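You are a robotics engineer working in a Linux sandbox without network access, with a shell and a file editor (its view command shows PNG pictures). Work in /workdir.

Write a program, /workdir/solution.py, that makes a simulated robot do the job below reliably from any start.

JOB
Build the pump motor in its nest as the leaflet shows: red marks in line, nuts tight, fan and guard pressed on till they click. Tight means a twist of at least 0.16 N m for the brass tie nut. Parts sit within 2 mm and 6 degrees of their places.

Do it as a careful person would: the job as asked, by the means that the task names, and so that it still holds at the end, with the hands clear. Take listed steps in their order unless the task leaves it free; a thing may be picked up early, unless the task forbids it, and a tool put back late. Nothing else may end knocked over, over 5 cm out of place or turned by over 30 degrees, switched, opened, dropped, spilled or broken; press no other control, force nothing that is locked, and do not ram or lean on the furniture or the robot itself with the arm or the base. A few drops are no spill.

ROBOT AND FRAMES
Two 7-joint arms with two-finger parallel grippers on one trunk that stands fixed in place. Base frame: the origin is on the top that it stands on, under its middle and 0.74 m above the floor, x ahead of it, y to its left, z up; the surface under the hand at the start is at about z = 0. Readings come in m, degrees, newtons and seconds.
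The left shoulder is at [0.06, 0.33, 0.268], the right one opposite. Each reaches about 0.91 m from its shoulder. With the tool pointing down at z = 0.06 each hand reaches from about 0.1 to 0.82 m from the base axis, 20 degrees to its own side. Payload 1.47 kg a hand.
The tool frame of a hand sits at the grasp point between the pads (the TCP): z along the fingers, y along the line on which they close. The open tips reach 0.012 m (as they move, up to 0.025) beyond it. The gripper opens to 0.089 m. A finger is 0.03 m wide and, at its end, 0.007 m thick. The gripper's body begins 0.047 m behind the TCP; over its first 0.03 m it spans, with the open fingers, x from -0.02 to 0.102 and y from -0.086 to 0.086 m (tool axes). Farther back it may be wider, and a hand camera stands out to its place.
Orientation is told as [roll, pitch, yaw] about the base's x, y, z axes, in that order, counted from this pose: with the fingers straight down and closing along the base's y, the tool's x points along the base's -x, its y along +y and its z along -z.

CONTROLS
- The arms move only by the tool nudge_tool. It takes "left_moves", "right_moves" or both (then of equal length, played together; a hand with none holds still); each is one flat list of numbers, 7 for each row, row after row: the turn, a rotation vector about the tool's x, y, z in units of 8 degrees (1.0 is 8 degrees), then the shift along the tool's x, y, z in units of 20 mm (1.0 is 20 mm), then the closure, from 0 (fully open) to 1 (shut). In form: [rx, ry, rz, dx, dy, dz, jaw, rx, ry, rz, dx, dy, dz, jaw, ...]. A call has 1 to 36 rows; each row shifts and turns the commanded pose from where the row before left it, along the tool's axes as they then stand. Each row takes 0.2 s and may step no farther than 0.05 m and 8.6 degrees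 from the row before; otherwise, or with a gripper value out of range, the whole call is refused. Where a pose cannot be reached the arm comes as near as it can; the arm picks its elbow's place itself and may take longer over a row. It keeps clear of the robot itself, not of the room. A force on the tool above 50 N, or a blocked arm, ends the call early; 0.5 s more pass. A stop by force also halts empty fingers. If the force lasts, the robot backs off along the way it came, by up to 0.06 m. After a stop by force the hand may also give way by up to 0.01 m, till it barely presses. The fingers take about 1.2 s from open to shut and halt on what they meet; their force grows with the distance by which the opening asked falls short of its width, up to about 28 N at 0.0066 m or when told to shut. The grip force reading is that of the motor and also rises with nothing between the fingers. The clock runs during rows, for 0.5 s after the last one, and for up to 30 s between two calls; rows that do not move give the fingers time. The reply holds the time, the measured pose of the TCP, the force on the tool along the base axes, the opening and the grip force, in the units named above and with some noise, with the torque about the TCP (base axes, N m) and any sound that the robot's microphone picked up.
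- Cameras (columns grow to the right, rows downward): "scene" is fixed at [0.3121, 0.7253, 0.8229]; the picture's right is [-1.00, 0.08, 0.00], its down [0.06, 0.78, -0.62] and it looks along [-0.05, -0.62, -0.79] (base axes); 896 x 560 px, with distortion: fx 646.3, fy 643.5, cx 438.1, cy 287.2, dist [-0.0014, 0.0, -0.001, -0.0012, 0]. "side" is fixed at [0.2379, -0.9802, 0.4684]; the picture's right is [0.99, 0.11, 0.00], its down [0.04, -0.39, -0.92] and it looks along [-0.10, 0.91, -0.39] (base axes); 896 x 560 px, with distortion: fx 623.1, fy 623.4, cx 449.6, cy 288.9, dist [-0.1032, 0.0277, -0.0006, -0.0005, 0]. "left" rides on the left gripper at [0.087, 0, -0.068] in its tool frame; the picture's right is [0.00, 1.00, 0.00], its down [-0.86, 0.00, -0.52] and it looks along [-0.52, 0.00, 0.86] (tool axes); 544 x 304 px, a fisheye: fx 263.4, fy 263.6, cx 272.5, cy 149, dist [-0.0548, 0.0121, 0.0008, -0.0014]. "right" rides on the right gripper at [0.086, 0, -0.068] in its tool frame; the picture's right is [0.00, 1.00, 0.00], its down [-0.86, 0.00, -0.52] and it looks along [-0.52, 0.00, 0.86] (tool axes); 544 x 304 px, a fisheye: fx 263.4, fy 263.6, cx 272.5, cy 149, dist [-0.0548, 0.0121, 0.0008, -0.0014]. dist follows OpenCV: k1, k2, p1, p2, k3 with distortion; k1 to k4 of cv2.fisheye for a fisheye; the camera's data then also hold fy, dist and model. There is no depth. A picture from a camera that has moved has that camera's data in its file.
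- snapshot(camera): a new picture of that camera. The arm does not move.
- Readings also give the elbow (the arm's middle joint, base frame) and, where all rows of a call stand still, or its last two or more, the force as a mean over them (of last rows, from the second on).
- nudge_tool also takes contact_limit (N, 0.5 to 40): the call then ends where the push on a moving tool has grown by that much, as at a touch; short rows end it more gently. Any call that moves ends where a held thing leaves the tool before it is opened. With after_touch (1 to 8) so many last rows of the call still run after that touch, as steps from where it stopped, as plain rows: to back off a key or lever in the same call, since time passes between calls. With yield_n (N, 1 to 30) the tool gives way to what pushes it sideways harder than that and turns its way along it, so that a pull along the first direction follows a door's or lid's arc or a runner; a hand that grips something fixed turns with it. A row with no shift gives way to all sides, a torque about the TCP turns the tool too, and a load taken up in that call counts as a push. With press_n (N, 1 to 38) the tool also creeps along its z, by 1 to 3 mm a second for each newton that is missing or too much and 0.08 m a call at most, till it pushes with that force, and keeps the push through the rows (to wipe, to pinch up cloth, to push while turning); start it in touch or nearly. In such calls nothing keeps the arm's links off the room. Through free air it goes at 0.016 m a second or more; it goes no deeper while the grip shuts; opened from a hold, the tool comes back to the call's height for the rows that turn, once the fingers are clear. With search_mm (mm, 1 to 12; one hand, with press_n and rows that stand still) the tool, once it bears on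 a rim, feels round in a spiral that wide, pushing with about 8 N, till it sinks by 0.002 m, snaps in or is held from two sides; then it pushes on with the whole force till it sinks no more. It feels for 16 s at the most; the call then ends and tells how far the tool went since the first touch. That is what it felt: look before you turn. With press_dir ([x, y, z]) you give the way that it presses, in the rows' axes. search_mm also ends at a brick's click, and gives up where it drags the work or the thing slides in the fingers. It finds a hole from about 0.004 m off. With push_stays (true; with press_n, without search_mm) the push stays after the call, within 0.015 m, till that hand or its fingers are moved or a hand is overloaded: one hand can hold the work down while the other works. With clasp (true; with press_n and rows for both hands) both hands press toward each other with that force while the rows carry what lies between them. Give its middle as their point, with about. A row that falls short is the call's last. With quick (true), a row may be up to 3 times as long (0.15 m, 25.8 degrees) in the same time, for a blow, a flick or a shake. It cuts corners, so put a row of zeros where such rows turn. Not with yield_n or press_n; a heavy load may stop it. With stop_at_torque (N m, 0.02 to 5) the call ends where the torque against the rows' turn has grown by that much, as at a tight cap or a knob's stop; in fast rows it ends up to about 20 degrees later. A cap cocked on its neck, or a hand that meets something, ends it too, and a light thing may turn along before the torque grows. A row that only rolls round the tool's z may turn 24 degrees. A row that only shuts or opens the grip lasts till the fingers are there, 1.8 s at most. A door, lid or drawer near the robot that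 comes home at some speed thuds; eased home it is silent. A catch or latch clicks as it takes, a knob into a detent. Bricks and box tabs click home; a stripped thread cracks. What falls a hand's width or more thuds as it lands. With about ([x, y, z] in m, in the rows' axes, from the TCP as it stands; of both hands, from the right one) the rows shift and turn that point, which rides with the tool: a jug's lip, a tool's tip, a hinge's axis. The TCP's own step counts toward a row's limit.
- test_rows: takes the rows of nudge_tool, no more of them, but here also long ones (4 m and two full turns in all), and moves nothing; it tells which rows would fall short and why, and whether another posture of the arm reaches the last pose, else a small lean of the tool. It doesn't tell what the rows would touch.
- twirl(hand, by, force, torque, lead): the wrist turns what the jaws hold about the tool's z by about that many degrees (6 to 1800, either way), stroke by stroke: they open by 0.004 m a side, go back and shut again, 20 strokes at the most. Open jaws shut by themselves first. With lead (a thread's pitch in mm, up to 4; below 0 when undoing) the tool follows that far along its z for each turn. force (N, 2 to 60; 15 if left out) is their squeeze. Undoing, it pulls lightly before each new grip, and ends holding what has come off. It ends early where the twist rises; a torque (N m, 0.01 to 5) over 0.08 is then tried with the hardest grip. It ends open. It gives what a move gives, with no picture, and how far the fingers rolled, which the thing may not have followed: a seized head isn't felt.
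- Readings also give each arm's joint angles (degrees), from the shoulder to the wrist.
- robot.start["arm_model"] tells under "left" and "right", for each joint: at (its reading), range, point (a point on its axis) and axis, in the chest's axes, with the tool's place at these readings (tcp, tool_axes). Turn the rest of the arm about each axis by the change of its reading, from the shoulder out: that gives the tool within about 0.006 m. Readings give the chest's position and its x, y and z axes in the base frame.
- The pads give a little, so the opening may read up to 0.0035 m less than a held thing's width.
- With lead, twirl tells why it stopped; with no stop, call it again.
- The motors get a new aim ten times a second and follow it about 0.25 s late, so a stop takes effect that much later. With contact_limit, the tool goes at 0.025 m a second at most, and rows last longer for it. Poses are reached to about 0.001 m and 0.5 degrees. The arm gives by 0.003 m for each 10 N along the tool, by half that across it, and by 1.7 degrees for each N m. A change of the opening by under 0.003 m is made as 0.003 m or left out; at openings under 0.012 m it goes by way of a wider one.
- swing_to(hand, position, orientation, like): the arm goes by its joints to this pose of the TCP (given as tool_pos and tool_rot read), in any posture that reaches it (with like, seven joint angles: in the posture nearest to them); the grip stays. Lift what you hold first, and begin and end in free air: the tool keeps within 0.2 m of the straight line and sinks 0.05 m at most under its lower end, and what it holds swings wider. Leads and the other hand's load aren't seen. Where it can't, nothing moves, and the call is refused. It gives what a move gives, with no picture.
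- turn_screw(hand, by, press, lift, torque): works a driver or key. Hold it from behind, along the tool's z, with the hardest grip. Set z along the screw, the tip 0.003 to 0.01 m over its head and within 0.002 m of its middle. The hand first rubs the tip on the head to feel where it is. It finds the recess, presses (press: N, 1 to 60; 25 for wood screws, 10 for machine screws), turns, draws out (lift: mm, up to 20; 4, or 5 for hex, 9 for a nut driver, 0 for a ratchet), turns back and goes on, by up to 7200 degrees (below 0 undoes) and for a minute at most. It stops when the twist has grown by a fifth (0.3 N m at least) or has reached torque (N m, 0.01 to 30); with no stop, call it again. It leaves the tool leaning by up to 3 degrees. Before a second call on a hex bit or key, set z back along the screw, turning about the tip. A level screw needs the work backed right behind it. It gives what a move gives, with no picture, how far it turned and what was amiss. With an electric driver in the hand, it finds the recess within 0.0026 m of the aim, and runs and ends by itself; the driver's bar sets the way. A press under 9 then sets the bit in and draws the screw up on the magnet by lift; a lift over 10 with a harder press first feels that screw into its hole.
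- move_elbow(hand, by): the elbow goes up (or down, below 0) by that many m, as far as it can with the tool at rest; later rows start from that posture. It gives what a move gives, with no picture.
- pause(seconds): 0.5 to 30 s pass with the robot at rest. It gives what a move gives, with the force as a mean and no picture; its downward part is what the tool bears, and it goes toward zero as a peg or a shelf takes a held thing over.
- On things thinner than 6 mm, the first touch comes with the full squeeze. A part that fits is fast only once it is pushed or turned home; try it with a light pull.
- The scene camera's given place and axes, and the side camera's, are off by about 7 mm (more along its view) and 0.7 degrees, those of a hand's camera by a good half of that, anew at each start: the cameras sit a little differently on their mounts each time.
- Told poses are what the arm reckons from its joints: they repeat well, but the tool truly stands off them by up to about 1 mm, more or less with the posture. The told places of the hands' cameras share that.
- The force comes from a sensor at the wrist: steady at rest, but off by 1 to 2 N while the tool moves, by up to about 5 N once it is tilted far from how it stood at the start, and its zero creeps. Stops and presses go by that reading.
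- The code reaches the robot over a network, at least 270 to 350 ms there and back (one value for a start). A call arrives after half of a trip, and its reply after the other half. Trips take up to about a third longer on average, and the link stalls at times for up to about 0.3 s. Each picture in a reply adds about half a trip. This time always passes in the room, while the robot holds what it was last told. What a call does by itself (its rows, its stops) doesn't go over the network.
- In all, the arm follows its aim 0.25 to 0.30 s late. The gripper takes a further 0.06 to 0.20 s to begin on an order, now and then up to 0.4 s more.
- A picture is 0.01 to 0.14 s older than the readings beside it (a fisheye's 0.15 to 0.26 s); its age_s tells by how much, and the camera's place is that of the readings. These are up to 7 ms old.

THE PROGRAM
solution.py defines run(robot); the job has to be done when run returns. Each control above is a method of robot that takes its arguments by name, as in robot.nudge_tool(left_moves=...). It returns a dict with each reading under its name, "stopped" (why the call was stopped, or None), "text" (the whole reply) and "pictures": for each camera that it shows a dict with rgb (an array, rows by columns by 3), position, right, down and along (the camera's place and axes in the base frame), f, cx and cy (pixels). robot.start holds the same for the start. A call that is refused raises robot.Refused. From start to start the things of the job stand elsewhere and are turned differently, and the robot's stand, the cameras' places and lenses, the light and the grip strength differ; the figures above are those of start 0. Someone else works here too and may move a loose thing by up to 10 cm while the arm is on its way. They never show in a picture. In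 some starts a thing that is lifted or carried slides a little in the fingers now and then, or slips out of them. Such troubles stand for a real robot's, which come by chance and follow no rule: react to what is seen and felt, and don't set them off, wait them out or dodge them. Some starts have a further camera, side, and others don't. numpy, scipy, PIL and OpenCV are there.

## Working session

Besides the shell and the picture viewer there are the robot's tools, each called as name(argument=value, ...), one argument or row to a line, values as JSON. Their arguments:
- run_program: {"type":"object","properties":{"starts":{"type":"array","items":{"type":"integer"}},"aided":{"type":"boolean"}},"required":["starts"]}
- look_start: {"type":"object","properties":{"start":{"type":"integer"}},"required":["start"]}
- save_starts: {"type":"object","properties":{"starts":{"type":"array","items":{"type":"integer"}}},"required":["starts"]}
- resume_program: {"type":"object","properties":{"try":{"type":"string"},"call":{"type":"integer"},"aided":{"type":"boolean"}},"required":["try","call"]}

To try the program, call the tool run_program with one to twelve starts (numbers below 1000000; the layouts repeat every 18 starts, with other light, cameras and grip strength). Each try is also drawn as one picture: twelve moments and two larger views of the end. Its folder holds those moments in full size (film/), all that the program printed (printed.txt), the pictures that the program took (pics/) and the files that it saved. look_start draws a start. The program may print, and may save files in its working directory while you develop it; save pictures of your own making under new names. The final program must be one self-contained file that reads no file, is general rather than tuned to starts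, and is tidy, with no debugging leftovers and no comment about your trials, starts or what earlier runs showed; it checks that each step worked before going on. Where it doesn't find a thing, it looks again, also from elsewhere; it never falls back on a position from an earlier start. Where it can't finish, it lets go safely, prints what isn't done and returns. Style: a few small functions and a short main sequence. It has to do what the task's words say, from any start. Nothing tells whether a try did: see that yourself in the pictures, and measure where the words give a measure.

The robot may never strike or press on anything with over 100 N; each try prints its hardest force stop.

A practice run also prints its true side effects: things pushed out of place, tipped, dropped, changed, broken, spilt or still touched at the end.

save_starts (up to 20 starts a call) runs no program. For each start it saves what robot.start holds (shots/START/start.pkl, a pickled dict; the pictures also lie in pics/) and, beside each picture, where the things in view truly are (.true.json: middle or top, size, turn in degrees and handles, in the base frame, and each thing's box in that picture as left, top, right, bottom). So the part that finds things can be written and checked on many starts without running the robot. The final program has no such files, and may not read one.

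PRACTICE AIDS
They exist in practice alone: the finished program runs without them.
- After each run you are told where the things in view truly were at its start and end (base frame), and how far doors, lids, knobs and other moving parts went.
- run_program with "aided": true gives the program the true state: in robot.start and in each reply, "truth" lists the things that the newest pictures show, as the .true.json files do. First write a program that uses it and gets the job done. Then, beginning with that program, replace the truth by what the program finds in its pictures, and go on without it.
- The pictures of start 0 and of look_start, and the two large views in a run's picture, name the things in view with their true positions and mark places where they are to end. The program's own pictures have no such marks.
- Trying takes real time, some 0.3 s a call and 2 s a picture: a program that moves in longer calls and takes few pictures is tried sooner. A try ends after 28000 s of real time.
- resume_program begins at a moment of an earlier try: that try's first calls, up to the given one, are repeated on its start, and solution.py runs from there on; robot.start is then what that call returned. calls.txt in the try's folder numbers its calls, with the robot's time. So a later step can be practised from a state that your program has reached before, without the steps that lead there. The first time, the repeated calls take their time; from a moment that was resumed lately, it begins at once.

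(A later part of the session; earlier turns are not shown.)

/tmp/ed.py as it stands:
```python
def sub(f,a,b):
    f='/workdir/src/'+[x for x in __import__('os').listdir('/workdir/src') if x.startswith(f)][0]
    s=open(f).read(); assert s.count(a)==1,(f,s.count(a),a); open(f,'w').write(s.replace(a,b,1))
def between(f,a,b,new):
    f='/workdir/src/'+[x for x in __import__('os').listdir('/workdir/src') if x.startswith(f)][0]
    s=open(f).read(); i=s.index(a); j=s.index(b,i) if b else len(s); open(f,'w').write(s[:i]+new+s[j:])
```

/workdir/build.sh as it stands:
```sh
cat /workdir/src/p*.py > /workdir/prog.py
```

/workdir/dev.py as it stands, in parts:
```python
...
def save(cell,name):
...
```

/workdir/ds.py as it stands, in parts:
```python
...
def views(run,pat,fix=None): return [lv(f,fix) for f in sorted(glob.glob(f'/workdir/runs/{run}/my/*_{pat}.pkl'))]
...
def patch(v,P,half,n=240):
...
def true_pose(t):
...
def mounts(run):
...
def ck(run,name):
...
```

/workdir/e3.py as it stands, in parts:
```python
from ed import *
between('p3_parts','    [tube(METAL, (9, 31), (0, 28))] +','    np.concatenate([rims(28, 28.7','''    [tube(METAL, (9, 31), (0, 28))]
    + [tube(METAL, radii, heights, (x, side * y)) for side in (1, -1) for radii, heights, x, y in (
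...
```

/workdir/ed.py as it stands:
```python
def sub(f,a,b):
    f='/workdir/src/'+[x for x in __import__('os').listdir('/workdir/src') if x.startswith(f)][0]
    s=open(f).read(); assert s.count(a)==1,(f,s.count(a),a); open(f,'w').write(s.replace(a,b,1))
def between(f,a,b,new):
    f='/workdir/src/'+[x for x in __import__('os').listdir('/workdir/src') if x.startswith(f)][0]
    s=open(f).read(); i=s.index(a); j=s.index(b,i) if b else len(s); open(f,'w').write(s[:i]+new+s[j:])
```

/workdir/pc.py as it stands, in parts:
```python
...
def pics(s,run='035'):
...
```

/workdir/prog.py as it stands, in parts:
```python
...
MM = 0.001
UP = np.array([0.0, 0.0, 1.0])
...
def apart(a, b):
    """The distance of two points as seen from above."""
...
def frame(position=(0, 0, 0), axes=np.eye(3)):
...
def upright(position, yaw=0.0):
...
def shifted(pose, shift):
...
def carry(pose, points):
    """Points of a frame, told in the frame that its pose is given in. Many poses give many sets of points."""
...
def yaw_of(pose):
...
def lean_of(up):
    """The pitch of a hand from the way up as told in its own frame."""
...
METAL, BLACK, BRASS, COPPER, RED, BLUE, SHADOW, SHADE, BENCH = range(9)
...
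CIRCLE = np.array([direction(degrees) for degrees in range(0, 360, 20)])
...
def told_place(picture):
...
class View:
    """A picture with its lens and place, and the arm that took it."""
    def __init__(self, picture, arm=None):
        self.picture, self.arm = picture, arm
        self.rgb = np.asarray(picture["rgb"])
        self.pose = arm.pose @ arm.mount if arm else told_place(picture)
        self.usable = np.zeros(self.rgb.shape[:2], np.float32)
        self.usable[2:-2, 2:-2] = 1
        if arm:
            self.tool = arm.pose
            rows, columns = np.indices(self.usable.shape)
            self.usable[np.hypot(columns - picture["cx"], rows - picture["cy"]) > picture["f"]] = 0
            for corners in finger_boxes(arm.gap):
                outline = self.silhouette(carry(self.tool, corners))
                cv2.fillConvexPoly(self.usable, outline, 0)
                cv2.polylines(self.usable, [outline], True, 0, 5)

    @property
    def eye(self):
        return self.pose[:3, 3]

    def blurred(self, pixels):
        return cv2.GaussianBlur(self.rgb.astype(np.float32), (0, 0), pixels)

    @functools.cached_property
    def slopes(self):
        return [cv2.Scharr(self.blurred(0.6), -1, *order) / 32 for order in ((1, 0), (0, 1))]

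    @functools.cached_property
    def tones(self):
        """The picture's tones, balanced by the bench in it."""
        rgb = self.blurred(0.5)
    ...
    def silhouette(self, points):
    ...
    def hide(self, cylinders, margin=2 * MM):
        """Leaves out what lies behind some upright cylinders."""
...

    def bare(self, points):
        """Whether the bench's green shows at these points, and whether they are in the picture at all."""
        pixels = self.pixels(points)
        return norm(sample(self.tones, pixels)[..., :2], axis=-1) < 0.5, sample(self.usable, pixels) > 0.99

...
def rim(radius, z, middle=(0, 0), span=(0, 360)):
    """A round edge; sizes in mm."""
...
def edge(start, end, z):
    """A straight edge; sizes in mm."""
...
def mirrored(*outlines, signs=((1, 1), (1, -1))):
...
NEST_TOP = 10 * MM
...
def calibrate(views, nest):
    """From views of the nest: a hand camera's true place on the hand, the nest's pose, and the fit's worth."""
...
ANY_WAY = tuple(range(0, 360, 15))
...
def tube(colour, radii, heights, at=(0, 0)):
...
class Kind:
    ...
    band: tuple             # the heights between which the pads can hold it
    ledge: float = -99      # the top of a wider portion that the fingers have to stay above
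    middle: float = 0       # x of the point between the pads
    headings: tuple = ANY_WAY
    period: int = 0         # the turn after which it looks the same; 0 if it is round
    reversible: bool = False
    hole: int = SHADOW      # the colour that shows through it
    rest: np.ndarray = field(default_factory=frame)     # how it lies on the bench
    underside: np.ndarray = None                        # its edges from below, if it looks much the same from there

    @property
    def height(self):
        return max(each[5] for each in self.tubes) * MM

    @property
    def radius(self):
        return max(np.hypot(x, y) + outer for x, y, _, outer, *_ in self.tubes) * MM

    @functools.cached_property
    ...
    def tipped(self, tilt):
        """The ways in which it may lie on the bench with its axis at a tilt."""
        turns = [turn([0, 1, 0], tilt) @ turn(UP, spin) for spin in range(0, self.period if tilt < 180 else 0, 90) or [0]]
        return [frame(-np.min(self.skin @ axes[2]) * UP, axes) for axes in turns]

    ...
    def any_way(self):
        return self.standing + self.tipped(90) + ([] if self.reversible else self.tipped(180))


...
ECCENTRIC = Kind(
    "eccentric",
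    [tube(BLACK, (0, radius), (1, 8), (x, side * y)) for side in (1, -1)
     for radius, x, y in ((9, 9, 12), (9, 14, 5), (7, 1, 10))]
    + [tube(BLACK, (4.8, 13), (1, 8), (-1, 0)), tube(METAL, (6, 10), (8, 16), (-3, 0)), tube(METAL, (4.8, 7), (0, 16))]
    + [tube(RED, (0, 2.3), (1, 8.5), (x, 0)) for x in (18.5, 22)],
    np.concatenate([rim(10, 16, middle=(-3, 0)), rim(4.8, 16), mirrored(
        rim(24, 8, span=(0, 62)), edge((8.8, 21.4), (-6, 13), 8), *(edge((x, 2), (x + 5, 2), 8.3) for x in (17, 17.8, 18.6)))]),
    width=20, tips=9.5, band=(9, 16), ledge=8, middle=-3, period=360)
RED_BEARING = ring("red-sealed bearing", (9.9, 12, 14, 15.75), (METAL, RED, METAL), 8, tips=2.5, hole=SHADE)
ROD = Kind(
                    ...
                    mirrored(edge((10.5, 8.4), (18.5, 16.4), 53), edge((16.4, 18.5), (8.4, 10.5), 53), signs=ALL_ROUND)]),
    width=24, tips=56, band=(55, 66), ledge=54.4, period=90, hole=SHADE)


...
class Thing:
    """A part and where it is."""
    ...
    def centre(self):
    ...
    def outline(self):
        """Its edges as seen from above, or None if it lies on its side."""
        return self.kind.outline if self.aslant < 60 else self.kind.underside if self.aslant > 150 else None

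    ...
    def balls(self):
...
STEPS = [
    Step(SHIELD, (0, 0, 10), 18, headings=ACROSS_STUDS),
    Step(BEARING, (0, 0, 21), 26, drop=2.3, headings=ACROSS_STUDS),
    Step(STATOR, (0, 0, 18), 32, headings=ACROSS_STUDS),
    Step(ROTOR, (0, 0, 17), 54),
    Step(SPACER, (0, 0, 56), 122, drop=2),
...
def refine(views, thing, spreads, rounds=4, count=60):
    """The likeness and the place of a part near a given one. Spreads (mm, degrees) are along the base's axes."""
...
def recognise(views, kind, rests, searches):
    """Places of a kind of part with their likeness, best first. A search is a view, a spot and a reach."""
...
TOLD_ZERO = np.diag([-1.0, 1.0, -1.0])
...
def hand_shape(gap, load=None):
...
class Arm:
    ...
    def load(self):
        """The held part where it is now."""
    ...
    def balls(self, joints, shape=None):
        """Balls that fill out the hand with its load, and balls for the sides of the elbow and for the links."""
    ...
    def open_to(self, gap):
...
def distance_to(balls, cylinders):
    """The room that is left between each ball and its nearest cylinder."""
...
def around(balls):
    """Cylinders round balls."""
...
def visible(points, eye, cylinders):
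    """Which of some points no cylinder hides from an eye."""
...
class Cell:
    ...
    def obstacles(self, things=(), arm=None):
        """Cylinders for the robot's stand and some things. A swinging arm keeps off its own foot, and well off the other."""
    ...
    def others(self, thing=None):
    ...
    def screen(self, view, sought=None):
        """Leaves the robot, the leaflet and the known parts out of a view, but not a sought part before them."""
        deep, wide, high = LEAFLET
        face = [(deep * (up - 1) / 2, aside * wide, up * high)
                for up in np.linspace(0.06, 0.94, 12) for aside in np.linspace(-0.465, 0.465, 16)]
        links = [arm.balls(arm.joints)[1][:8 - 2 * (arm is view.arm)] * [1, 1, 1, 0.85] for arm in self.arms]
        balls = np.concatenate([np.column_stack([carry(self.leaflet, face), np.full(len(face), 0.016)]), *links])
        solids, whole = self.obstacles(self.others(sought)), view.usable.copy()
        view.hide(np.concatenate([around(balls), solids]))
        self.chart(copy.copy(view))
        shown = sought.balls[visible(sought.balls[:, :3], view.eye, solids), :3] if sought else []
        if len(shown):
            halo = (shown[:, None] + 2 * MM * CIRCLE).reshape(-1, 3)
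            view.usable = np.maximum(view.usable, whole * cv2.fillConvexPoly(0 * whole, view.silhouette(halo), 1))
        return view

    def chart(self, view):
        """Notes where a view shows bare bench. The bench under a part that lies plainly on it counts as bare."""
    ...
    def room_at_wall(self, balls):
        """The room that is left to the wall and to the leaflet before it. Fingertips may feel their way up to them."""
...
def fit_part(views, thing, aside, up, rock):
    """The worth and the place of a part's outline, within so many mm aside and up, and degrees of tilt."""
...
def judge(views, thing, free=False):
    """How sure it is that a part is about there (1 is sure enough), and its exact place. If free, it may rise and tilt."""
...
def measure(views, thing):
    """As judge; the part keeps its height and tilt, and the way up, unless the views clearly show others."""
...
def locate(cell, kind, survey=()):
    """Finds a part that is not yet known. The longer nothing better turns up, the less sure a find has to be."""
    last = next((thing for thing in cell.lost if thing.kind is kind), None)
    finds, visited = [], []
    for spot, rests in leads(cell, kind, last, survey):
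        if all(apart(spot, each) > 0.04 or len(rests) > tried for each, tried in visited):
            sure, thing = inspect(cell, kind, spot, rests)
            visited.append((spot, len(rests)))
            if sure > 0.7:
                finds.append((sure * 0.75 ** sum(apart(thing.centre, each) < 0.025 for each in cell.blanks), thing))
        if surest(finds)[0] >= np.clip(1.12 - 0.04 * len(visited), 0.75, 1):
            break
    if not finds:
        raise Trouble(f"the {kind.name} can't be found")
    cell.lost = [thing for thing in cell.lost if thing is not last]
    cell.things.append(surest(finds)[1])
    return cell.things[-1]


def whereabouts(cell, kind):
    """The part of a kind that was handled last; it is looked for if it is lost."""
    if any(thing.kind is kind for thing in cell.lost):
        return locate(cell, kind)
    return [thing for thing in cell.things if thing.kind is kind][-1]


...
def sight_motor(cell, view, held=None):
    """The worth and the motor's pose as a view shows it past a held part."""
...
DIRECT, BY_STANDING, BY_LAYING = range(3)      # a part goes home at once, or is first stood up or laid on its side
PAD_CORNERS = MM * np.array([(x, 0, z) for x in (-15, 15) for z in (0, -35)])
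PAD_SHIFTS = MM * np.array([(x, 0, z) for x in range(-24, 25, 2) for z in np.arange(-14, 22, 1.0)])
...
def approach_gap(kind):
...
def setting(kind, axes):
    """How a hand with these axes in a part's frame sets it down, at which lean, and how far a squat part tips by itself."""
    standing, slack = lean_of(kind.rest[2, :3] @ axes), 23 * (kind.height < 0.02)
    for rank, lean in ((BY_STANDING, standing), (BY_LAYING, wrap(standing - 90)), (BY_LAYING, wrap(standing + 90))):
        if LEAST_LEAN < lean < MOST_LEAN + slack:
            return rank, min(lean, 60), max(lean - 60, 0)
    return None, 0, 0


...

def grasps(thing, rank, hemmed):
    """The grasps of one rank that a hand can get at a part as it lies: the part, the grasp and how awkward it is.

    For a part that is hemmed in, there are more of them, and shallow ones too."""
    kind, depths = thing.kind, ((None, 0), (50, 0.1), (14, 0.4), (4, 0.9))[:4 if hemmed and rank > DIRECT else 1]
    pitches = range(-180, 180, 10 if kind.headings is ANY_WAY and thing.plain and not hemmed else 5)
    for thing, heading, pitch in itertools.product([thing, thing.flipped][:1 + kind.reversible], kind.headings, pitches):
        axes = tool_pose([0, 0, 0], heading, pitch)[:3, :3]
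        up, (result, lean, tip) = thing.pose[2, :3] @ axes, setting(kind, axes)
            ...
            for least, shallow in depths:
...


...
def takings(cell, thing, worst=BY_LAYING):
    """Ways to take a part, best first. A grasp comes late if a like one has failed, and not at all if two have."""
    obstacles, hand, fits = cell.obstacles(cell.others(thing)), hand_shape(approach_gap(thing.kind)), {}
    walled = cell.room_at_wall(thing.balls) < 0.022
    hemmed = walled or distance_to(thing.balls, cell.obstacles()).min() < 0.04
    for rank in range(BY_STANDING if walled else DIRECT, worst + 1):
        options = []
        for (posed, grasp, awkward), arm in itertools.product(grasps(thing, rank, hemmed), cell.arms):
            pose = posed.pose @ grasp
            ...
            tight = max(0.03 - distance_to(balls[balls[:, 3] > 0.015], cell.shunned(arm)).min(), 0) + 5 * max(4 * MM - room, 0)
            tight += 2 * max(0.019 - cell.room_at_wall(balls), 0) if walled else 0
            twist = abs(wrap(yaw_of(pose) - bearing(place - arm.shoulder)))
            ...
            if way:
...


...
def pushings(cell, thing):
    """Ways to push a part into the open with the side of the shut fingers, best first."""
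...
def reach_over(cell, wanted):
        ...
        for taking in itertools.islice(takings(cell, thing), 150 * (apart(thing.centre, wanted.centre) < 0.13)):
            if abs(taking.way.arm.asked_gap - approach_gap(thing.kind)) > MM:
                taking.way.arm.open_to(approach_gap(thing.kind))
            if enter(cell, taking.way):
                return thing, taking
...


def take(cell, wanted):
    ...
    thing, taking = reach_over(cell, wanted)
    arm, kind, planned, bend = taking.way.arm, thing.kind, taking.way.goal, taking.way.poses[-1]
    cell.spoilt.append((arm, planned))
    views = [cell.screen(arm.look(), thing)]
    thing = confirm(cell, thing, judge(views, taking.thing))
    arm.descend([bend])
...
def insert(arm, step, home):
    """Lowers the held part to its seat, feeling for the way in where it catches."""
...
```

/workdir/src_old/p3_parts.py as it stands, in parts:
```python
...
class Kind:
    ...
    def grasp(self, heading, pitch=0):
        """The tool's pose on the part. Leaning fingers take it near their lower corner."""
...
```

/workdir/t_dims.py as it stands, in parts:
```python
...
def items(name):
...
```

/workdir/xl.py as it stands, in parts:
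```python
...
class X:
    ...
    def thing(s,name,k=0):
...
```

```bash
cd /workdir && python - <<'EOF'
import sys; sys.path.insert(0,'/workdir')
from ed import *
between('p7_','def grasps(thing','    for thing, heading, pitch in','''def grasps(thing, rank, depths):
    """The grasps of one rank and of some depths that a hand can get at a part: the part, the grasp and how awkward it is."""
    kind = thing.kind
    pitches = range(-180, 180, 10 if kind.headings is ANY_WAY and thing.plain and len(depths) == 1 else 5)
''')
sub('p7_','''    hemmed = walled or distance_to(thing.balls, cell.obstacles()).min() < 0.04
''','''    depths = DEPTHS if distance_to(thing.balls, cell.obstacles()).min() < 0.04 else DEPTHS[:1 + walled]
''')
sub('p7_','grasps(thing, rank, hemmed), cell.arms','grasps(thing, rank, depths if rank > DIRECT else DEPTHS[:1]), cell.arms')
sub('p7_','''PAD_CORNERS = ''','''DEPTHS = ((None, 0), (50, 0.1), (14, 0.4), (4, 0.9))    # covers that may do for a part that is hemmed in, and their costs
PAD_CORNERS = ''')
EOF
sh build.sh; python t14.py | head -10
```

```text
172 brass ti [ 0.53 -0.19] [('r', 1, -5, 174, 5, [-7.0, 1.0, 3.0]), ('r', 1, -5, -171, 4, [-7.0, -1.0, 3.0])] False 0.9
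172 black-se [ 0.42 -0.03] [('l', 1, 5, 159, -1, [-4.0, 1.0, 3.0]), ('l', 1, 5, 174, 3, [-4.0, 0.0, 3.0])] False 2.0
172 blue col [0.36 0.05] [('l', 1, 10, 159, 1, [-10.0, 4.0, 4.0]), ('l', 1, 10, 159, 1, [-10.0, 4.0, 4.0])] False 1.9
172 brass sp [ 0.45 -0.08] [('l', 1, -5, -171, 1, [-8.0, -1.0, 3.0]), ('l', 1, -5, 174, 2, [-8.0, 1.0, 3.0])] False 1.0
172 red-seal [0.39 0.  ] [('l', 1, 0, -171, 1, [0.0, 0.0, 2.0]), ('l', 1, 0, 174, 2, [0.0, 0.0, 2.0])] False 1.9
167 brass ti [ 0.37 -0.02] [('l', 1, -5, 175, 5, [-7.0, 1.0, 3.0]), ('r', 1, -5, 175, 5, [-7.0, 1.0, 3.0])] False 0.9
167 black-se [0.49 0.13] [('l', 1, 0, 175, 1, [0.0, 0.0, 3.0]), ('l', 1, 5, -155, -2, [-4.0, -2.0, 3.0])] False 2.3
167 blue col [0.56 0.21] [('l', 1, 10, 160, 2, [-10.0, 3.0, 4.0]), ('l', 1, 5, 160, -3, [-4.0, 1.0, 3.0])] False 1.9
167 brass sp [0.46 0.09] [('l', 1, -5, 175, 2, [-8.0, 1.0, 3.0]), ('r', 1, -5, 175, 2, [-8.0, 1.0, 3.0])] False 1.1
167 red-seal [0.52 0.17] [('l', 1, 10, 175, 10, [-10.0, 1.0, 4.0]), ('l', 1, 0, 175, 2, [0.0, 0.0, 2.0])] False 2.2
```

```bash
cd /workdir && python - <<'EOF'
import sys; sys.path.insert(0,'/workdir')
from ed import *
sub('p7_','''2 * max(0.019 - cell.room_at_wall(balls), 0) if walled''','''4 * max(0.02 - cell.room_at_wall(balls[balls[:, 3] < 0.01]), 0) if walled''')
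EOF
sh build.sh; python t14.py | head -10
```

```text
172 brass ti [ 0.53 -0.19] [('r', 1, -5, 174, 5, [-7.0, 1.0, 3.0]), ('r', 1, -5, -171, 4, [-7.0, -1.0, 3.0])] False 1.1
172 black-se [ 0.42 -0.03] [('l', 1, 5, 174, 3, [-4.0, 0.0, 3.0]), ('l', 1, 5, 174, 3, [-4.0, 0.0, 3.0])] False 2.5
172 blue col [0.36 0.05] [('l', 1, 10, 159, 1, [-10.0, 4.0, 4.0]), ('l', 1, 10, 159, 1, [-10.0, 4.0, 4.0])] False 2.2
172 brass sp [ 0.45 -0.08] [('l', 1, -5, 174, 2, [-8.0, 1.0, 3.0]), ('l', 1, -5, -171, 1, [-8.0, -1.0, 3.0])] False 1.1
172 red-seal [0.39 0.  ] [('l', 1, 10, 174, 9, [-10.0, 1.0, 4.0]), ('l', 1, 10, -171, 8, [-10.0, -2.0, 4.0])] False 2.2
167 brass ti [ 0.37 -0.02] [('l', 1, -5, 175, 5, [-7.0, 1.0, 3.0]), ('r', 1, -5, 175, 5, [-7.0, 1.0, 3.0])] False 1.0
167 black-se [0.49 0.13] [('l', 1, 5, 175, 4, [-4.0, 0.0, 3.0]), ('l', 1, 5, 175, 4, [-4.0, 0.0, 3.0])] False 2.6
167 blue col [0.56 0.21] [('l', 1, 10, 160, 2, [-10.0, 3.0, 4.0]), ('l', 1, 10, 160, 2, [-10.0, 3.0, 4.0])] False 2.1
167 brass sp [0.46 0.09] [('l', 1, -5, 175, 2, [-8.0, 1.0, 3.0]), ('r', 1, -5, 175, 2, [-8.0, 1.0, 3.0])] False 1.2
167 red-seal [0.52 0.17] [('l', 1, 10, 175, 10, [-10.0, 1.0, 4.0]), ('l', 1, 10, 175, 10, [-10.0, 1.0, 4.0])] False 2.1
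```

```bash
cd /workdir && cat > t15.py <<'EOF'
from ds import *
run='031_start167'; cell=ck(run,'stock')
cell.reading=pickle.load(open(sorted(glob.glob(f'runs/{run}/my/0*.pkl'))[-1],'rb'))['read']
cell.things=[]; cell.covered[:]=0
for kind in dict.fromkeys(s.kind for s in STEPS):
    o=[]
    for rest in kind.any_way[1:]:
        t=Thing(kind,upright([0.35,-0.25,0],20)@rest); cell.things=[t]
        k=next(takings(cell,t),None)
        o.append((round(t.aslant),k.rank if k else '-'))
    print(kind.name,o)
EOF
python t15.py; cat src/p0_* | tail -75
```

```text
end shield [(30, '-'), (30, 2), (90, '-'), (90, 2), (180, 2)]
black-sealed bearing [(30, 1), (90, 1)]
stator [(30, 1), (90, 1)]
rotor [(30, 1), (90, 2), (180, 2)]
brass spacer [(30, 1), (90, 1)]
crankcase [(30, '-'), (30, 1), (30, '-'), (30, 1), (90, '-'), (90, 2), (90, '-'), (90, 2), (180, 2)]
brass tie nut [(30, 1), (90, 2), (180, 2)]
eccentric [(30, 1), (30, 1), (30, 1), (30, 1), (90, 2), (90, 2), (90, 2), (90, 2), (180, '-')]
red-sealed bearing [(30, 1), (90, 1)]
piston rod [(20, 1), (31, '-'), (40, 1), (31, '-'), (80, 1), (90, '-'), (100, 2), (90, '-')]
blue collar [(30, 1), (90, 1)]
fan [(30, 1), (90, 1)]
guard [(30, 1), (90, 2), (180, '-')]
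def turn(axis, degrees):
    """The rotation by so many degrees about a unit axis."""
    return cv2.Rodrigues(np.radians(degrees) * np.asarray(axis, float))[0]


def wrap(degrees, period=360.0):
    return (degrees + period / 2) % period - period / 2


def direction(degrees):
    return np.array([np.cos(np.radians(degrees)), np.sin(np.radians(degrees)), 0.0])


def bearing(vector):
    return float(np.degrees(np.arctan2(vector[1], vector[0])))


def apart(a, b):
    """The distance of two points as seen from above."""
    return float(np.hypot(a[0] - b[0], a[1] - b[1]))


def frame(position=(0, 0, 0), axes=np.eye(3)):
    pose = np.eye(4)
    pose[:3, :3], pose[:3, 3] = axes, position
    return pose


def upright(position, yaw=0.0):
    return frame(position, turn(UP, yaw))


def shifted(pose, shift):
    return frame(pose[:3, 3] + shift, pose[:3, :3])


def backed(pose, distance):
    return pose @ frame([0, 0, -distance])


def carry(pose, points):
    """Points of a frame, told in the frame that its pose is given in. Many poses give many sets of points."""
    origin = pose[:3, 3] if pose.ndim == 2 else pose[:, None, :3, 3]
    return np.asarray(points, float) @ pose[..., :3, :3].swapaxes(-1, -2) + origin


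def motions(values):
    """Many poses from shifts (mm) and rotation vectors (degrees)."""
    poses = np.tile(np.eye(4), (len(values), 1, 1))
    poses[:, :3, :3], poses[:, :3, 3] = Rotation.from_rotvec(values[:, 3:], degrees=True).as_matrix(), values[:, :3] * MM
    return poses


def lattice(x=(0,), y=(0,), z=(0,), roll=(0,), pitch=(0,), yaw=(0,)):
    """The poses for all combinations of these shifts (mm) and turns (degrees)."""
    return motions(np.array(list(itertools.product(x, y, z, roll, pitch, yaw)), float))


def yaw_of(pose):
    return bearing(pose[:3, 0])


def tilt_of(pose):
    return float(np.degrees(np.arccos(np.clip(pose[2, 2], -1, 1))))


def lean_of(up):
    """The pitch of a hand from the way up as told in its own frame."""
    return float(np.degrees(np.arctan2(up[0], -up[2])))


def tool_pose(position, heading, pitch=0.0):
    """Fingers down, the camera toward the heading, the fingers pitched toward the camera."""
    return frame(position, turn(UP, heading) @ turn([0, 1, 0], -pitch) @ np.diag([1.0, -1.0, -1.0]))
```

```bash
cd /workdir && sed -n '/^def calibrate/,$p' src/p2_*; cat > d35.py <<'EOF'
from ds import *
import json,pc
from PIL import Image
def raw(s,n,gap=0.089,mount=None,run='035'):
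    f=dict(pc.pics(s,run))[n]; d=json.load(open(f[:-3]+'json')); d['rgb']=np.array(Image.open(f).convert('RGB')); h=f[:-4].split('_')[-1]
    st=pickle.load(open(f'/workdir/shots/{s%18}/start.pkl','rb'))
    tool0=frame(st[h+'_tool_pos'],Rotation.from_euler('xyz',st[h+'_tool_rot'],degrees=True).as_matrix()@TOLD_ZERO)
    m0=inv(tool0)@told_place(st['pictures'][h])
    v=View(d,SimpleNamespace(mount=m0 if mount is None else mount[h],pose=told_place(d)@inv(m0),gap=gap,name=h)); v.hand=h; v.n=n
    return v
def calib(s,N,run='035'):
    V=[raw(s,n,run=run) for n,f in [p for p in pc.pics(s,run) if p[0]>0][:12]]; M={}
    for h in ('left','right'):
        M[h],N,w=calibrate([v for v in V if v.hand==h][:6],N)
    return M,N
EOF
cat > t16.py <<'EOF'
from d35 import *
cell=ck('031_start166','s9'); M,N=calib(184,cell.nest); pickle.dump((M,N),open('/tmp/c184.pkl','wb'))
print(N[:3,3],[ (n,raw(184,n).eye.round(2).tolist()) for n,f in pc.pics(184) if 735<n<770])
V=[raw(184,n,0.026,M) for n in (762,765,768,815)]
Image.fromarray(np.hstack([patch(v,[0.241,0.002,0.012],0.04,330) for v in V])).save('v/a.png')
EOF
python t16.py
```

```text
def calibrate(views, nest):
    """From views of the nest: a hand camera's true place on the hand, the nest's pose, and the fit's worth."""
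    mount, tips = views[0].arm.mount, frame([0, 0, tip_reach(views[0].arm.gap)])
    nearby = nest @ lattice(x=range(-22, 23, 2), y=range(-22, 23, 2), yaw=range(-10, 11, 2))
    found = [scan_outline([view], NEST, nearby) for view in views]
    nest = upright(np.median([pose[:3, 3] for pose in found], 0), np.median([yaw_of(pose) for pose in found]))

    def mounted(values):
        return tips @ small_motion(values) @ inv(tips) @ mount

    def placing(values, view):
        return view.tool @ mounted(values), nest @ upright([*values[6:8], 0], values[8])

    for outline, reaches, aside in ((PLATE, (14, 10, 8, 6, 4, 3), 5 * MM), (NEST, (8, 6, 4, 3, 2, 1.5, 1, 1, 1), 0.01 * MM)):
        mount = mount if outline is PLATE else centred(views, mount, tips)
        values, worth = fit_outline(views, outline, placing, [5 * MM, aside, 5 * MM] + [0.6] * 3 + [5 * MM] * 2 + [2], reaches)
        mount, nest = mounted(values), placing(values, views[0])[1]
    return mount, nest, worth

[0.2056 0.0901 0.    ] [(740, [0.22, 0.13, 0.24]), (746, [0.31, -0.02, 0.2]), (749, [0.31, -0.02, 0.14]), (762, [0.21, 0.02, 0.21]), (765, [0.24, 0.1, 0.21]), (768, [0.34, 0.02, 0.21])]
```

View /workdir/v/a.png

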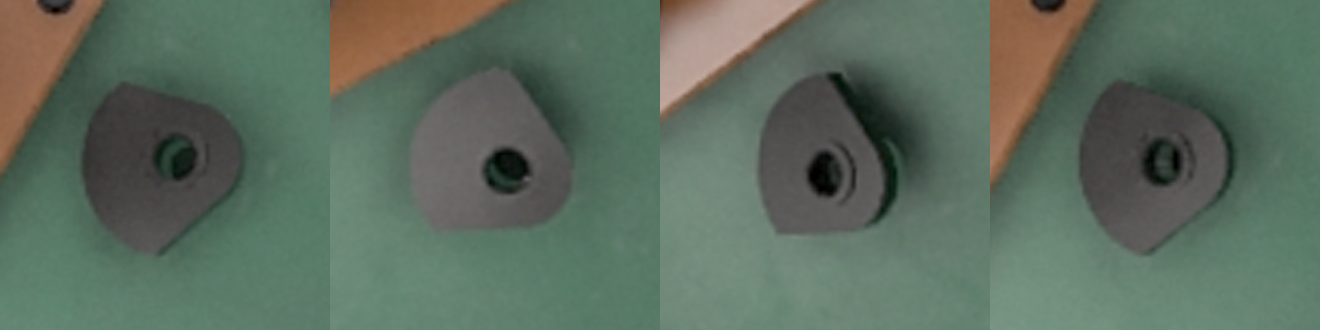

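```bash
cd /workdir && python - <<'EOF'
import sys; sys.path.insert(0,'/workdir')
from ed import *
sub('p3_parts','''    + [tube(BLACK, (4.8, 13), (1, 8), (-1, 0)), tube(METAL, (6, 10), (8, 16), (-3, 0)), tube(METAL, (4.8, 7), (0, 16))]
    + [tube(RED, (0, 2.3), (1, 8.5), (x, 0)) for x in (18.5, 22)],
''','''    + [tube(BLACK, (4.8, 13), (1, 8), (-1, 0)), tube(METAL, (6, 10), (8, 16), (-3, 0)), tube(METAL, (4.8, 7), (8, 16))]
    + [tube(BLACK, (4.8, 7), (0, 1))] + [tube(RED, (0, 2.3), (7, 8.5), (x, 0)) for x in (18.5, 22)],
''')
sub('p3_parts','''    width=20, tips=9.5, band=(9, 16), ledge=8, middle=-3, period=360)
''','''    width=20, tips=9.5, band=(9, 16), ledge=8, middle=-3, period=360,
    underside=np.concatenate([rim(4.8, 0), mirrored(rim(24, 1, span=(0, 62)), edge((8.8, 21.4), (-6, 13), 1))]),
    other_hold=dict(width=39.5, band=(1, 8), middle=4, ledge=-99))
''')
sub('p3_parts','''ledge=54.4, period=90, hole=SHADE)
''','''ledge=54.4, period=90, hole=SHADE,
    other_hold=dict(width=63.8, band=(51, 54.4), headings=(0, 90, 180, 270), ledge=-99))
''')
sub('p3_parts','''if it looks much the same from there
''','''if it looks much the same from there
    other_hold: dict = None                             # what differs for the grip when it lies upside down
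''')
sub('p3_parts','''    @property
    def outline(self):''','''    @property
    def gripped(self):
        """The part with the measures that hold for a grip on it as it lies."""
        return Thing(replace(self.kind, **self.kind.other_hold), self.pose) if self.kind.other_hold and self.aslant > 120 else self

    @property
    def outline(self):''')
sub('p7_','''    obstacles, hand, fits = cell.obstacles(cell.others(thing)), hand_shape(approach_gap(thing.kind)), {}
''','''    obstacles, thing, fits = cell.obstacles(cell.others(thing)), thing.gripped, {}
    hand = hand_shape(approach_gap(thing.kind))
''')
sub('p8_','''            if abs(taking.way.arm.asked_gap - approach_gap(thing.kind)) > MM:
                taking.way.arm.open_to(approach_gap(thing.kind))
''','''            if abs(taking.way.arm.asked_gap - approach_gap(taking.thing.kind)) > MM:
                taking.way.arm.open_to(approach_gap(taking.thing.kind))
''')
sub('p8_','taking.way.arm, thing.kind, taking.way.goal','taking.way.arm, taking.thing.kind, taking.way.goal')
sub('p8_','judge(views, taking.thing))','judge(views, replace(thing, pose=taking.thing.pose)))')
sub('p6_','''    last = next((thing for thing in cell.lost if thing.kind is kind), None)
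''','''    last = next((thing for thing in cell.lost if thing.kind.name == kind.name), None)
''')
sub('p6_','''    if any(thing.kind is kind for thing in cell.lost):''','''    if any(thing.kind.name == kind.name for thing in cell.lost):''')
EOF
sh build.sh; python t15.py | grep -E "ecc|guard"; cat > t17.py <<'EOF'
from d35 import *
import time
cell=ck('031_start166','s9'); M,N=pickle.load(open('/tmp/c184.pkl','rb'))
V=[raw(184,n,0.026,M) for n in (762,765,768)]
for v in V: v.hide(np.concatenate([t.cylinders for t in cell.built]))
spot=np.array([0.21,0.03,0]); kind=ECCENTRIC
print([(round(judge(V[:1],t)[0],2),t.centre.round(3),round(t.aslant)) for _,t in recognise(V[:1],kind,[kind.rest],[(V[0],spot,0.13)])[:3]])
rests=kind.any_way; rests=rests+[shifted(r,NEST_TOP*UP) for r in rests]
found=recognise(V[:1],kind,rests,[(V[0],spot,0.13)])
for a,t in found[:6]:
    s,m=measure(V,t); print(round(a,2),t.centre.round(3),round(t.aslant),'->',round(s,2),m.centre.round(4),round(m.aslant),round(yaw_of(m.pose)))
EOF
python t17.py
```

```text
eccentric [(30, 1), (30, 1), (30, 1), (30, 1), (90, 2), (90, 2), (90, 2), (90, 2), (180, 2)]
guard [(30, 1), (90, 2), (180, 2)]
[(np.float64(0.79), array([ 0.243, -0.002,  0.008]), 0), (np.float64(0.56), array([ 0.325, -0.025,  0.008]), 0), (np.float64(0.15), array([0.266, 0.083, 0.008]), 0)]
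0.63 [0.242 0.    0.018] 180 -> 0.99 [ 0.2441 -0.002   0.0096] 156 129
0.62 [ 0.243 -0.     0.008] 180 -> 0.98 [ 0.2441 -0.0019  0.0096] 155 130
0.55 [ 0.243 -0.001  0.013] 30 -> 0.43 [ 0.2426 -0.0018  0.0127] 30 124
0.53 [ 0.241 -0.001  0.027] 30 -> 0.42 [ 0.2411 -0.0016  0.0271] 30 -167
0.5 [ 0.243 -0.001  0.017] 30 -> 0.37 [ 0.2405 -0.0029  0.0167] 30 150
0.48 [0.234 0.003 0.017] 30 -> 0.42 [0.2338 0.0019 0.0163] 30 -59
```

```bash
cd /workdir && python - <<'EOF'
import sys; sys.path.insert(0,'/workdir')
from ed import *
sub('p3_parts','''    other_hold=dict(width=39.5, band=(1, 8), middle=4, ledge=-99))''','''    capsized=157, other_hold=dict(width=41, band=(1, 8), middle=9, ledge=-99, rights_from=60))''')
sub('p3_parts','''    other_hold: dict = None                             # what differs for the grip when it lies upside down
''','''    capsized: float = 180       # its tilt when it lies upside down
    other_hold: dict = None     # what differs for a grip on it then
    rights_from: float = 23     # the tilt from which it falls back on its foot, if it is squat
''')
sub('p3_parts','''([] if self.reversible else self.tipped(180))''','''self.tipped(self.capsized)[:not self.reversible]''')
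sub('p3_parts','''for spin in range(0, self.period if tilt < 180 else 0, 90) or [0]]''','''for spin in range(0, self.period, 90) or [0]]''')
sub('p7_','23 * (kind.height < 0.02)','kind.rights_from * (kind.height < 0.02)')
sub('p3_parts','self.aslant > 150 else None','self.aslant > 145 else None')
EOF
sh build.sh; python t15.py | grep -E "ecc|guard"; python t17.py | head -4; cat >> t17.py <<'EOF'
cell.reading=pickle.load(open(sorted(glob.glob(f'runs/031_start166/my/0*.pkl'))[-1],'rb'))['read']
m=measure(V,found[0][1])[1]; cell.things=[t for t in cell.things if t.kind is not ECCENTRIC]+[m]
for k in itertools.islice(takings(cell,m),4):
    g=k.way.goal; print(k.way.arm.name,k.rank,round(lean_of(g[2,:3])),round(yaw_of(g)),setting(k.thing.kind,k.grasp[:3,:3]))
print(next(pushings(cell,m),None) is not None)
for run in ('031_start164','031_start166','031_start167','031_start171','031_start173','031_start175','031_start177'):
    M=mounts(run); o=[]
    for v in views(run,'*take*',M):
        T=[t for t in v.truth or [] if t['name']=='weighted eccentric' and t['centre'][2]<0.02 and apart(t['centre'],carry(v.tool,[0,0,0]))<0.03]
        if T:
            t=Thing(ECCENTRIC,true_pose(T[0])).levelled; a=judge([v],t)[0]; b=judge([v],t.flipped)[0]; o.append((round(float(a),2),round(float(b),2)))
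    print(run,o)
EOF
python t17.py | tail -12
```

```text
eccentric [(30, 1), (30, 1), (30, 1), (30, 1), (90, 2), (90, 2), (90, 2), (90, 2), (157, 2)]
guard [(30, 1), (90, 2), (180, 2)]
[(np.float64(0.79), array([ 0.243, -0.002,  0.008]), 0), (np.float64(0.56), array([ 0.325, -0.025,  0.008]), 0), (np.float64(0.15), array([0.266, 0.083, 0.008]), 0)]
0.7 [ 0.244 -0.001  0.01 ] 157 -> 0.86 [ 0.2443 -0.0017  0.0104] 157 127
0.69 [ 0.243 -0.     0.02 ] 157 -> 1.02 [ 0.2442 -0.0017  0.01  ] 153 131
0.55 [ 0.243 -0.001  0.013] 30 -> 0.43 [ 0.2426 -0.0018  0.0127] 30 124
right 2 62 128 (2, -5.0, 0)
right 2 27 127 (2, -40.0, 0)
right 2 32 127 (2, -35.0, 0)
right 2 28 116 (2, -40.0, 0)
True
031_start164 [(1.6, 1.01), (1.38, 0.6)]
031_start166 [(1.26, 0.9), (0.84, 0.89), (1.59, 0.99), (1.51, 0.74)]
031_start167 [(1.48, 0.86), (1.38, 0.79)]
031_start171 [(1.46, 0.93), (1.48, 0.89)]
031_start173 [(1.12, 0.54), (0.92, 0.49)]
031_start175 [(1.56, 1.22), (1.54, 1.17)]
031_start177 [(1.29, 0.52), (1.3, 0.8), (1.6, 1.05), (1.55, 0.95), (1.42, 0.86)]
```

```bash
cd /workdir && ls runs/031_start167/my | tr '\n' ' ' | cut -c1-2600; cat wrap.py | sed -n 1,60p
```

```text
0004_cal.pkl 0007_cal.pkl 0010_cal.pkl 0013_cal.pkl 0016_cal.pkl 0019_cal.pkl 0024_cal.pkl 0027_cal.pkl 0030_cal.pkl 0033_cal.pkl 0036_cal.pkl 0040_survey.pkl 0043_survey.pkl 0046_survey.pkl 0049_survey.pkl 0052_survey.pkl 0055_survey.pkl 0059_survey.pkl 0062_survey.pkl 0065_survey.pkl 0070_survey.pkl 0074_survey.pkl 0082_survey.pkl 0087_inspcrank.pkl 0091_inspshiel.pkl 0094_inspshiel.pkl 0097_inspshiel.pkl 0100_inspshiel.pkl 0103_inspshiel.pkl 0106_inspshiel.pkl 0109_inspshiel.pkl 0112_inspshiel.pkl 0117_inspshiel.pkl 0121_inspshiel.pkl 0124_inspshiel.pkl 0129_inspshiel.pkl 0134_inspshiel.pkl 0138_inspshiel.pkl 0141_inspguard.pkl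 0144_inspstato.pkl 0147_insprotor.pkl 0150_insprod.pkl 0153_inspeccen.pkl 0157_inspspace.pkl 0160_inspnut.pkl 0163_inspnut.pkl 0166_inspfan.pkl 0169_inspcolla.pkl 0173_inspblack.pkl 0176_inspblack.pkl 0179_inspred.pkl 0187_takered.pkl 0190_takered.pkl 0200_asidered.pkl 0212_takeshiel.pkl 0215_takeshiel.pkl 0225_lineshiel.pkl 0229_lineshiel.pkl 0239_seatshiel.pkl 0245_takeblack.pkl 0248_takeblack.pkl 0258_lineblack.pkl 0262_lineblack.pkl 0271_seatblack.pkl 0277_takestato.pkl 0280_takestato.pkl 0290_linestato.pkl 0294_linestato.pkl 0304_seatstato.pkl 0310_takerotor.pkl 0313_takerotor.pkl 0323_linerotor.pkl 0327_linerotor.pkl 0337_seatrotor.pkl 0343_takespace.pkl 0346_takespace.pkl 0356_linespace.pkl 0359_linespace.pkl 0368_seatspace.pkl 0376_takecrank.pkl 0379_takecrank.pkl 0391_linecrank.pkl 0394_linecrank.pkl 0405_seatcrank.pkl 0473_takenut.pkl 0476_takenut.pkl 0488_asidenut.pkl 0499_takenut.pkl 0502_takenut.pkl 0512_linenut.pkl 0515_linenut.pkl 0526_seatnut.pkl 0532_takenut.pkl 0535_takenut.pkl 0545_linenut.pkl 0548_linenut.pkl 0558_seatnut.pkl 0563_lineblack.pkl 0566_lineblack.pkl 0578_lineblack.pkl 0581_lineblack.pkl 0595_takeblack.pkl 0598_takeblack.pkl 0608_lineblack.pkl 0611_lineblack.pkl 0620_seatblack.pkl 0627_takeeccen.pkl 0630_takeeccen.pkl 0641_lineeccen.pkl 0644_lineeccen.pkl 0653_seateccen.pkl 0659_takered.pkl 0662_takered.pkl 0672_linered.pkl 0675_linered.pkl 0684_seatred.pkl 0690_takerod.pkl 0693_takerod.pkl 0703_linerod.pkl 0706_linerod.pkl 0715_seatrod.pkl 0721_takecolla.pkl 0724_takecolla.pkl 0734_linecolla.pkl 0737_linecolla.pkl 0746_seatcolla.pkl 0752_takefan.pkl 0755_takefan.pkl 0765_linefan.pkl 0768_linefan.pkl 0779_seatfan.pkl 0785_takeguard.pkl 0788_takeguard.pkl 0798_lineguard.pkl 0801_lineguard.pkl 0811_seatguard.pkl ck_end.pkl ck_s0.pkl ck_s1.pkl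 ck_s10.pkl ck_s11.pkl ck_s12.pkl ck_s13.pkl ck_s14.pkl ck_s2.pkl ck_s3.pkl ck_s4.pkl ck_s5.pkl ck_s6.pkl ck_s7.pkl ck_s8.pkl ck_s9.pkl ck_stock.pkl start.pkl
"""development wrapper: logs what prog.py does, with the truth beside it when aided"""
import os,sys,time,json,pickle,traceback,numpy as np
import prog
from prog import *
from dev import Spy,number
from ds import NAMES,true_pose
KINDS={k.name:k for k in NAMES.values()}
VERIFY=()
class P(pickle.Pickler):
    def persistent_id(s,o): return o.name if isinstance(o,Kind) else None
class U(pickle.Unpickler):
    def persistent_load(s,i): return KINDS[i]
def short(k): return k.name.replace('-sealed bearing','').split()[-1][:5]
def save(cell,name):
    spy,rd=cell.robot,cell.reading; cell.robot=cell.reading=None; sh=cell.shown; cell.shown=None
    P(open(f'my/ck_{name}.pkl','wb')).dump((spy.n,cell)); cell.robot,cell.reading,cell.shown=spy,rd,sh; spy.say(f'== {name} at call {spy.n} cpu {time.process_time():.0f}')
def patch(spy,cell,soft=()):
    say=spy.say; known={}
    def err(t):
        if t is None: return ''
        s=f'{short(t.kind)} [{t.position[0]*1e3:.1f} {t.position[1]*1e3:.1f} {t.position[2]*1e3:.1f}] y{yaw_of(t.pose):.0f} t{tilt_of(t.pose):.0f}'
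        T=[x for x in spy.seen if NAMES.get(x['name']) is t.kind]
        if not T: return s
        x=min(T,key=lambda x:apart(x['centre'],t.centre)); Q=true_pose(x); d=(t.position-Q[:3,3])*1e3
        return s+f" ERR {d[0]:.1f},{d[1]:.1f},{d[2]:.1f}"+(f" y{wrap(yaw_of(t.pose)-yaw_of(Q),t.kind.period):.1f}" if t.kind.period else '')+(f" truetilt {x['tilt']} c{x['centre']}" if x['tilt']>2 and not(t.kind is ROD and x['tilt']<12) else '')
    def hook(name,before=None,after=None):
        f=getattr(prog,name)
        def g(*a,**k):
            if before: before(*a,**k)
            r=f(*a,**k)
            if after:
                o=after(r,*a,**k)
                if o is not None: return o
            return r
        setattr(prog,name,g)
    def tag(s): spy.tag=s.replace(' ','')
    hook('calibrate_cameras',lambda c:(say('nest',c.nest[:2,3].round(3),round(yaw_of(c.nest)),'leaflet',c.leaflet[:2,3].round(3),round(yaw_of(c.leaflet))),tag('cal')))
    hook('calibrate',after=lambda r,V,N:say('CAL',len(V),r[1][:2,3].round(4),round(yaw_of(r[1]),1),round(r[2],2)))
    hook('take_stock',lambda c,v:(save(c,'stock'),tag('survey')))
    hook('inspect',lambda c,k,s,w:tag('insp'+short(k)),lambda r,c,k,s,w:say('INSPECT',short(k),s[:2].round(3),f'{r[0]:.2f}',err(r[1])))
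    hook('locate',after=lambda r,*a:say('LOCATED',err(r)))
    hook('confirm',lambda c,t,f:say('CONFIRM',f'{f[0]:.2f}',err(f[1])))
    hook('take',lambda c,t:tag('take'+short(t.kind)),lambda r,c,t:say('TAKEN',r.way.arm.name,err(r.way.arm.load)))
    hook('reach_over',after=lambda r,c,w:over(r[1],c,r[0]))
    over=(lambda r,c,t:say('OVER',short(t.kind),r.way.arm.name,'rank',r.rank,'lean',round(lean_of(r.way.goal[2,:3])),'heading',round(yaw_of(r.way.goal)),'crowd',round(c.crowding(moved_balls(r.way.goal,hand_shape(approach_gap(t.kind)))),2)))
    hook('set_aside',lambda c,a:tag('aside'+short(a.held.kind)))
    hook('line_up',lambda c,w:tag('line'+short(STEPS[min(len(c.built),14)].kind)))
    hook('mark_angle',after=lambda r,c,v:say('MARK',round(r,1),'true',[round(wrap(t['yaw']-yaw_of(c.nest)+90),1) for n in ('weighted eccentric','flanged crankcase') for t in spy.seen if t['name']==n]))
    def after_tight(r,c,s):
        say('TIGHT',r)
        if number() in VERIFY:
            arm=prog.reach_in(c,s,[grasp_of(NUT,tool_pose([0,0,0],0)[:3,:3],[])],approach_gap(NUT))
            say('VERIFY',c.call('twirl',hand=arm.name,by=90,force=15,torque=0.17,lead=1.0)['text'][-300:]); arm.open_to(arm.gap); arm.withdraw()
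    hook('tighten',after=after_tight)
    hook('step_back',lambda c,a:tag('seat'+short(STEPS[min(len(c.built),14)].kind)))
    hook('sight_motor',after=lambda r,c,v,h=None:say('MOTOR',f'{r[0]:.2f}',((r[1]-c.motor)[:2,3]*1e3).round(1),round(yaw_of(r[1])-yaw_of(c.motor),1)))
    hook('insert',lambda a,s,h:say('HOME',(h[:3,3]*1e3).round(1)))
    def after_seated(r,c,v,s,**k):
        out=[]
        for t in spy.seen:
```

```bash
cd /workdir && python - <<'EOF'
import sys; sys.path.insert(0,'/workdir')
from ed import *
sub('p1_','''                cv2.polylines(self.usable, [outline], True, 0, 5)
''','''                cv2.polylines(self.usable, [outline], True, 0, 5)
        self.whole = self.usable.copy()
''')
sub('p1_','''    def bare(self''','''    def reveal(self, points):
        """Takes the area of some points into use again; whatever was left out there counts as background."""
        area = cv2.fillConvexPoly(0 * self.whole, self.silhouette((points[:, None] + 2 * MM * CIRCLE).reshape(-1, 3)), 1)
        self.cleared, self.usable = self.cleared * self.usable[..., None], np.maximum(self.usable, self.whole * area)

    def bare(self''')
between('p5_','        solids, whole = ','        return view\n\n    def chart','''        solids = self.obstacles(self.others(sought))
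        view.hide(np.concatenate([around(balls), solids]))
        self.chart(copy.copy(view))
        shown = sought.balls[visible(sought.balls[:, :3], view.eye, solids), :3] if sought else []
        if len(shown):
            view.reveal(shown)
''')
EOF
sh build.sh; cat > t18.py <<'EOF'
from d35 import *
import collections,wrap as W
R=collections.defaultdict(lambda:([],[]))
for run in ['031_start%d'%k for k in (164,166,167,171,173,175,176,177,178)]:
    M=mounts(run); F=sorted(glob.glob(f'runs/{run}/my/0*.pkl')); num=[int(f.split('/')[-1][:4]) for f in F]
    lo=0
    for i,step in enumerate(STEPS):
        try: n,cell=W.U(open(f'runs/{run}/my/ck_s{i}.pkl','rb')).load()
        except Exception: break
        if i==0: lo=n; continue
        cell=ck(run,f's{i}'); hi=n; 
        nb=len(cell.built)
        try: nxt=W.U(open(f'runs/{run}/my/ck_s{i+1}.pkl','rb')).load()[0]
        except Exception: nxt=10**5
        if nb>=len(STEPS): break
        step=STEPS[nb]; mine=[f for f,k in zip(F,num) if n<k<=nxt]
        A=[f for f in mine if '_line' in f][:1]; P=[f for f in mine if '_seat' in f][:1]
        for j,fs in enumerate((P,A)):
            for f in fs:
                v=lv(f,M); mot=sight_motor(cell,v)[1]; v.hide(np.concatenate([t.cylinders for t in cell.built]))
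                t=Thing(step.kind,mot@step.seat); v.reveal(np.concatenate([b.balls[:,:3] for b in cell.built+[t]]))
                a=refine([v],t,(0.7,0.7,0.3,0,0,2),2)[0]; w=fit_part([v],t,0.7,0.5,0.05)[0]
                R[(nb,step.kind.name)][j].append((a,w))
for k,(P,A) in R.items():
    P=np.array(P);A=np.array(A)
    if len(P) and len(A): print(k,'present alike %.2f-%.2f worth %.2f-%.2f | absent alike %.2f-%.2f worth %.2f-%.2f | geo %.2f vs %.2f'%(P[:,0].min(),P[:,0].max(),P[:,1].min(),P[:,1].max(),A[:,0].min(),A[:,0].max(),A[:,1].min(),A[:,1].max(),np.sqrt(np.clip(P,0,9).prod(1)).min(),np.sqrt(np.clip(A,0,9).prod(1)).max()))
EOF
python t18.py
```

```text
(1, 'black-sealed bearing') present alike 0.49-0.58 worth 0.70-0.87 | absent alike 0.11-0.35 worth 0.32-0.37 | geo 0.61 vs 0.36
(2, 'stator') present alike 0.28-0.41 worth 0.52-0.69 | absent alike -0.07-0.01 worth 0.21-0.31 | geo 0.42 vs 0.06
(3, 'rotor') present alike 0.65-0.80 worth 0.62-0.75 | absent alike 0.08-0.31 worth 0.13-0.36 | geo 0.68 vs 0.32
(4, 'brass spacer') present alike 0.29-0.39 worth 0.37-0.50 | absent alike 0.03-0.05 worth 0.12-0.29 | geo 0.34 vs 0.10
(5, 'crankcase') present alike 0.12-0.34 worth 0.14-0.24 | absent alike -0.09-0.07 worth 0.12-0.20 | geo 0.15 vs 0.09
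(6, 'brass tie nut') present alike 0.71-0.90 worth 0.34-0.87 | absent alike -0.04--0.00 worth 0.11-0.20 | geo 0.49 vs 0.00
(7, 'brass tie nut') present alike 0.64-0.88 worth 0.20-0.89 | absent alike -0.03-0.01 worth 0.11-0.22 | geo 0.36 vs 0.04
(8, 'black-sealed bearing') present alike 0.15-0.35 worth 0.48-0.67 | absent alike -0.43--0.13 worth 0.14-0.28 | geo 0.27 vs 0.00
(9, 'eccentric') present alike 0.34-0.62 worth 0.46-0.63 | absent alike -0.18-0.25 worth 0.15-0.30 | geo 0.39 vs 0.27
(10, 'red-sealed bearing') present alike 0.61-0.69 worth 0.24-0.67 | absent alike -0.06--0.00 worth 0.13-0.25 | geo 0.38 vs 0.00
(11, 'piston rod') present alike 0.36-0.67 worth 0.31-0.48 | absent alike 0.00-0.36 worth 0.11-0.22 | geo 0.36 vs 0.24
(12, 'blue collar') present alike 0.28-0.44 worth 0.25-0.49 | absent alike 0.00-0.01 worth 0.23-0.33 | geo 0.27 vs 0.06
(13, 'fan') present alike 0.21-0.50 worth 0.40-0.67 | absent alike -0.05-0.04 worth 0.17-0.21 | geo 0.37 vs 0.09
(14, 'guard') present alike 0.30-0.42 worth 0.33-0.41 | absent alike -0.04-0.07 worth 0.15-0.24 | geo 0.32 vs 0.12
```

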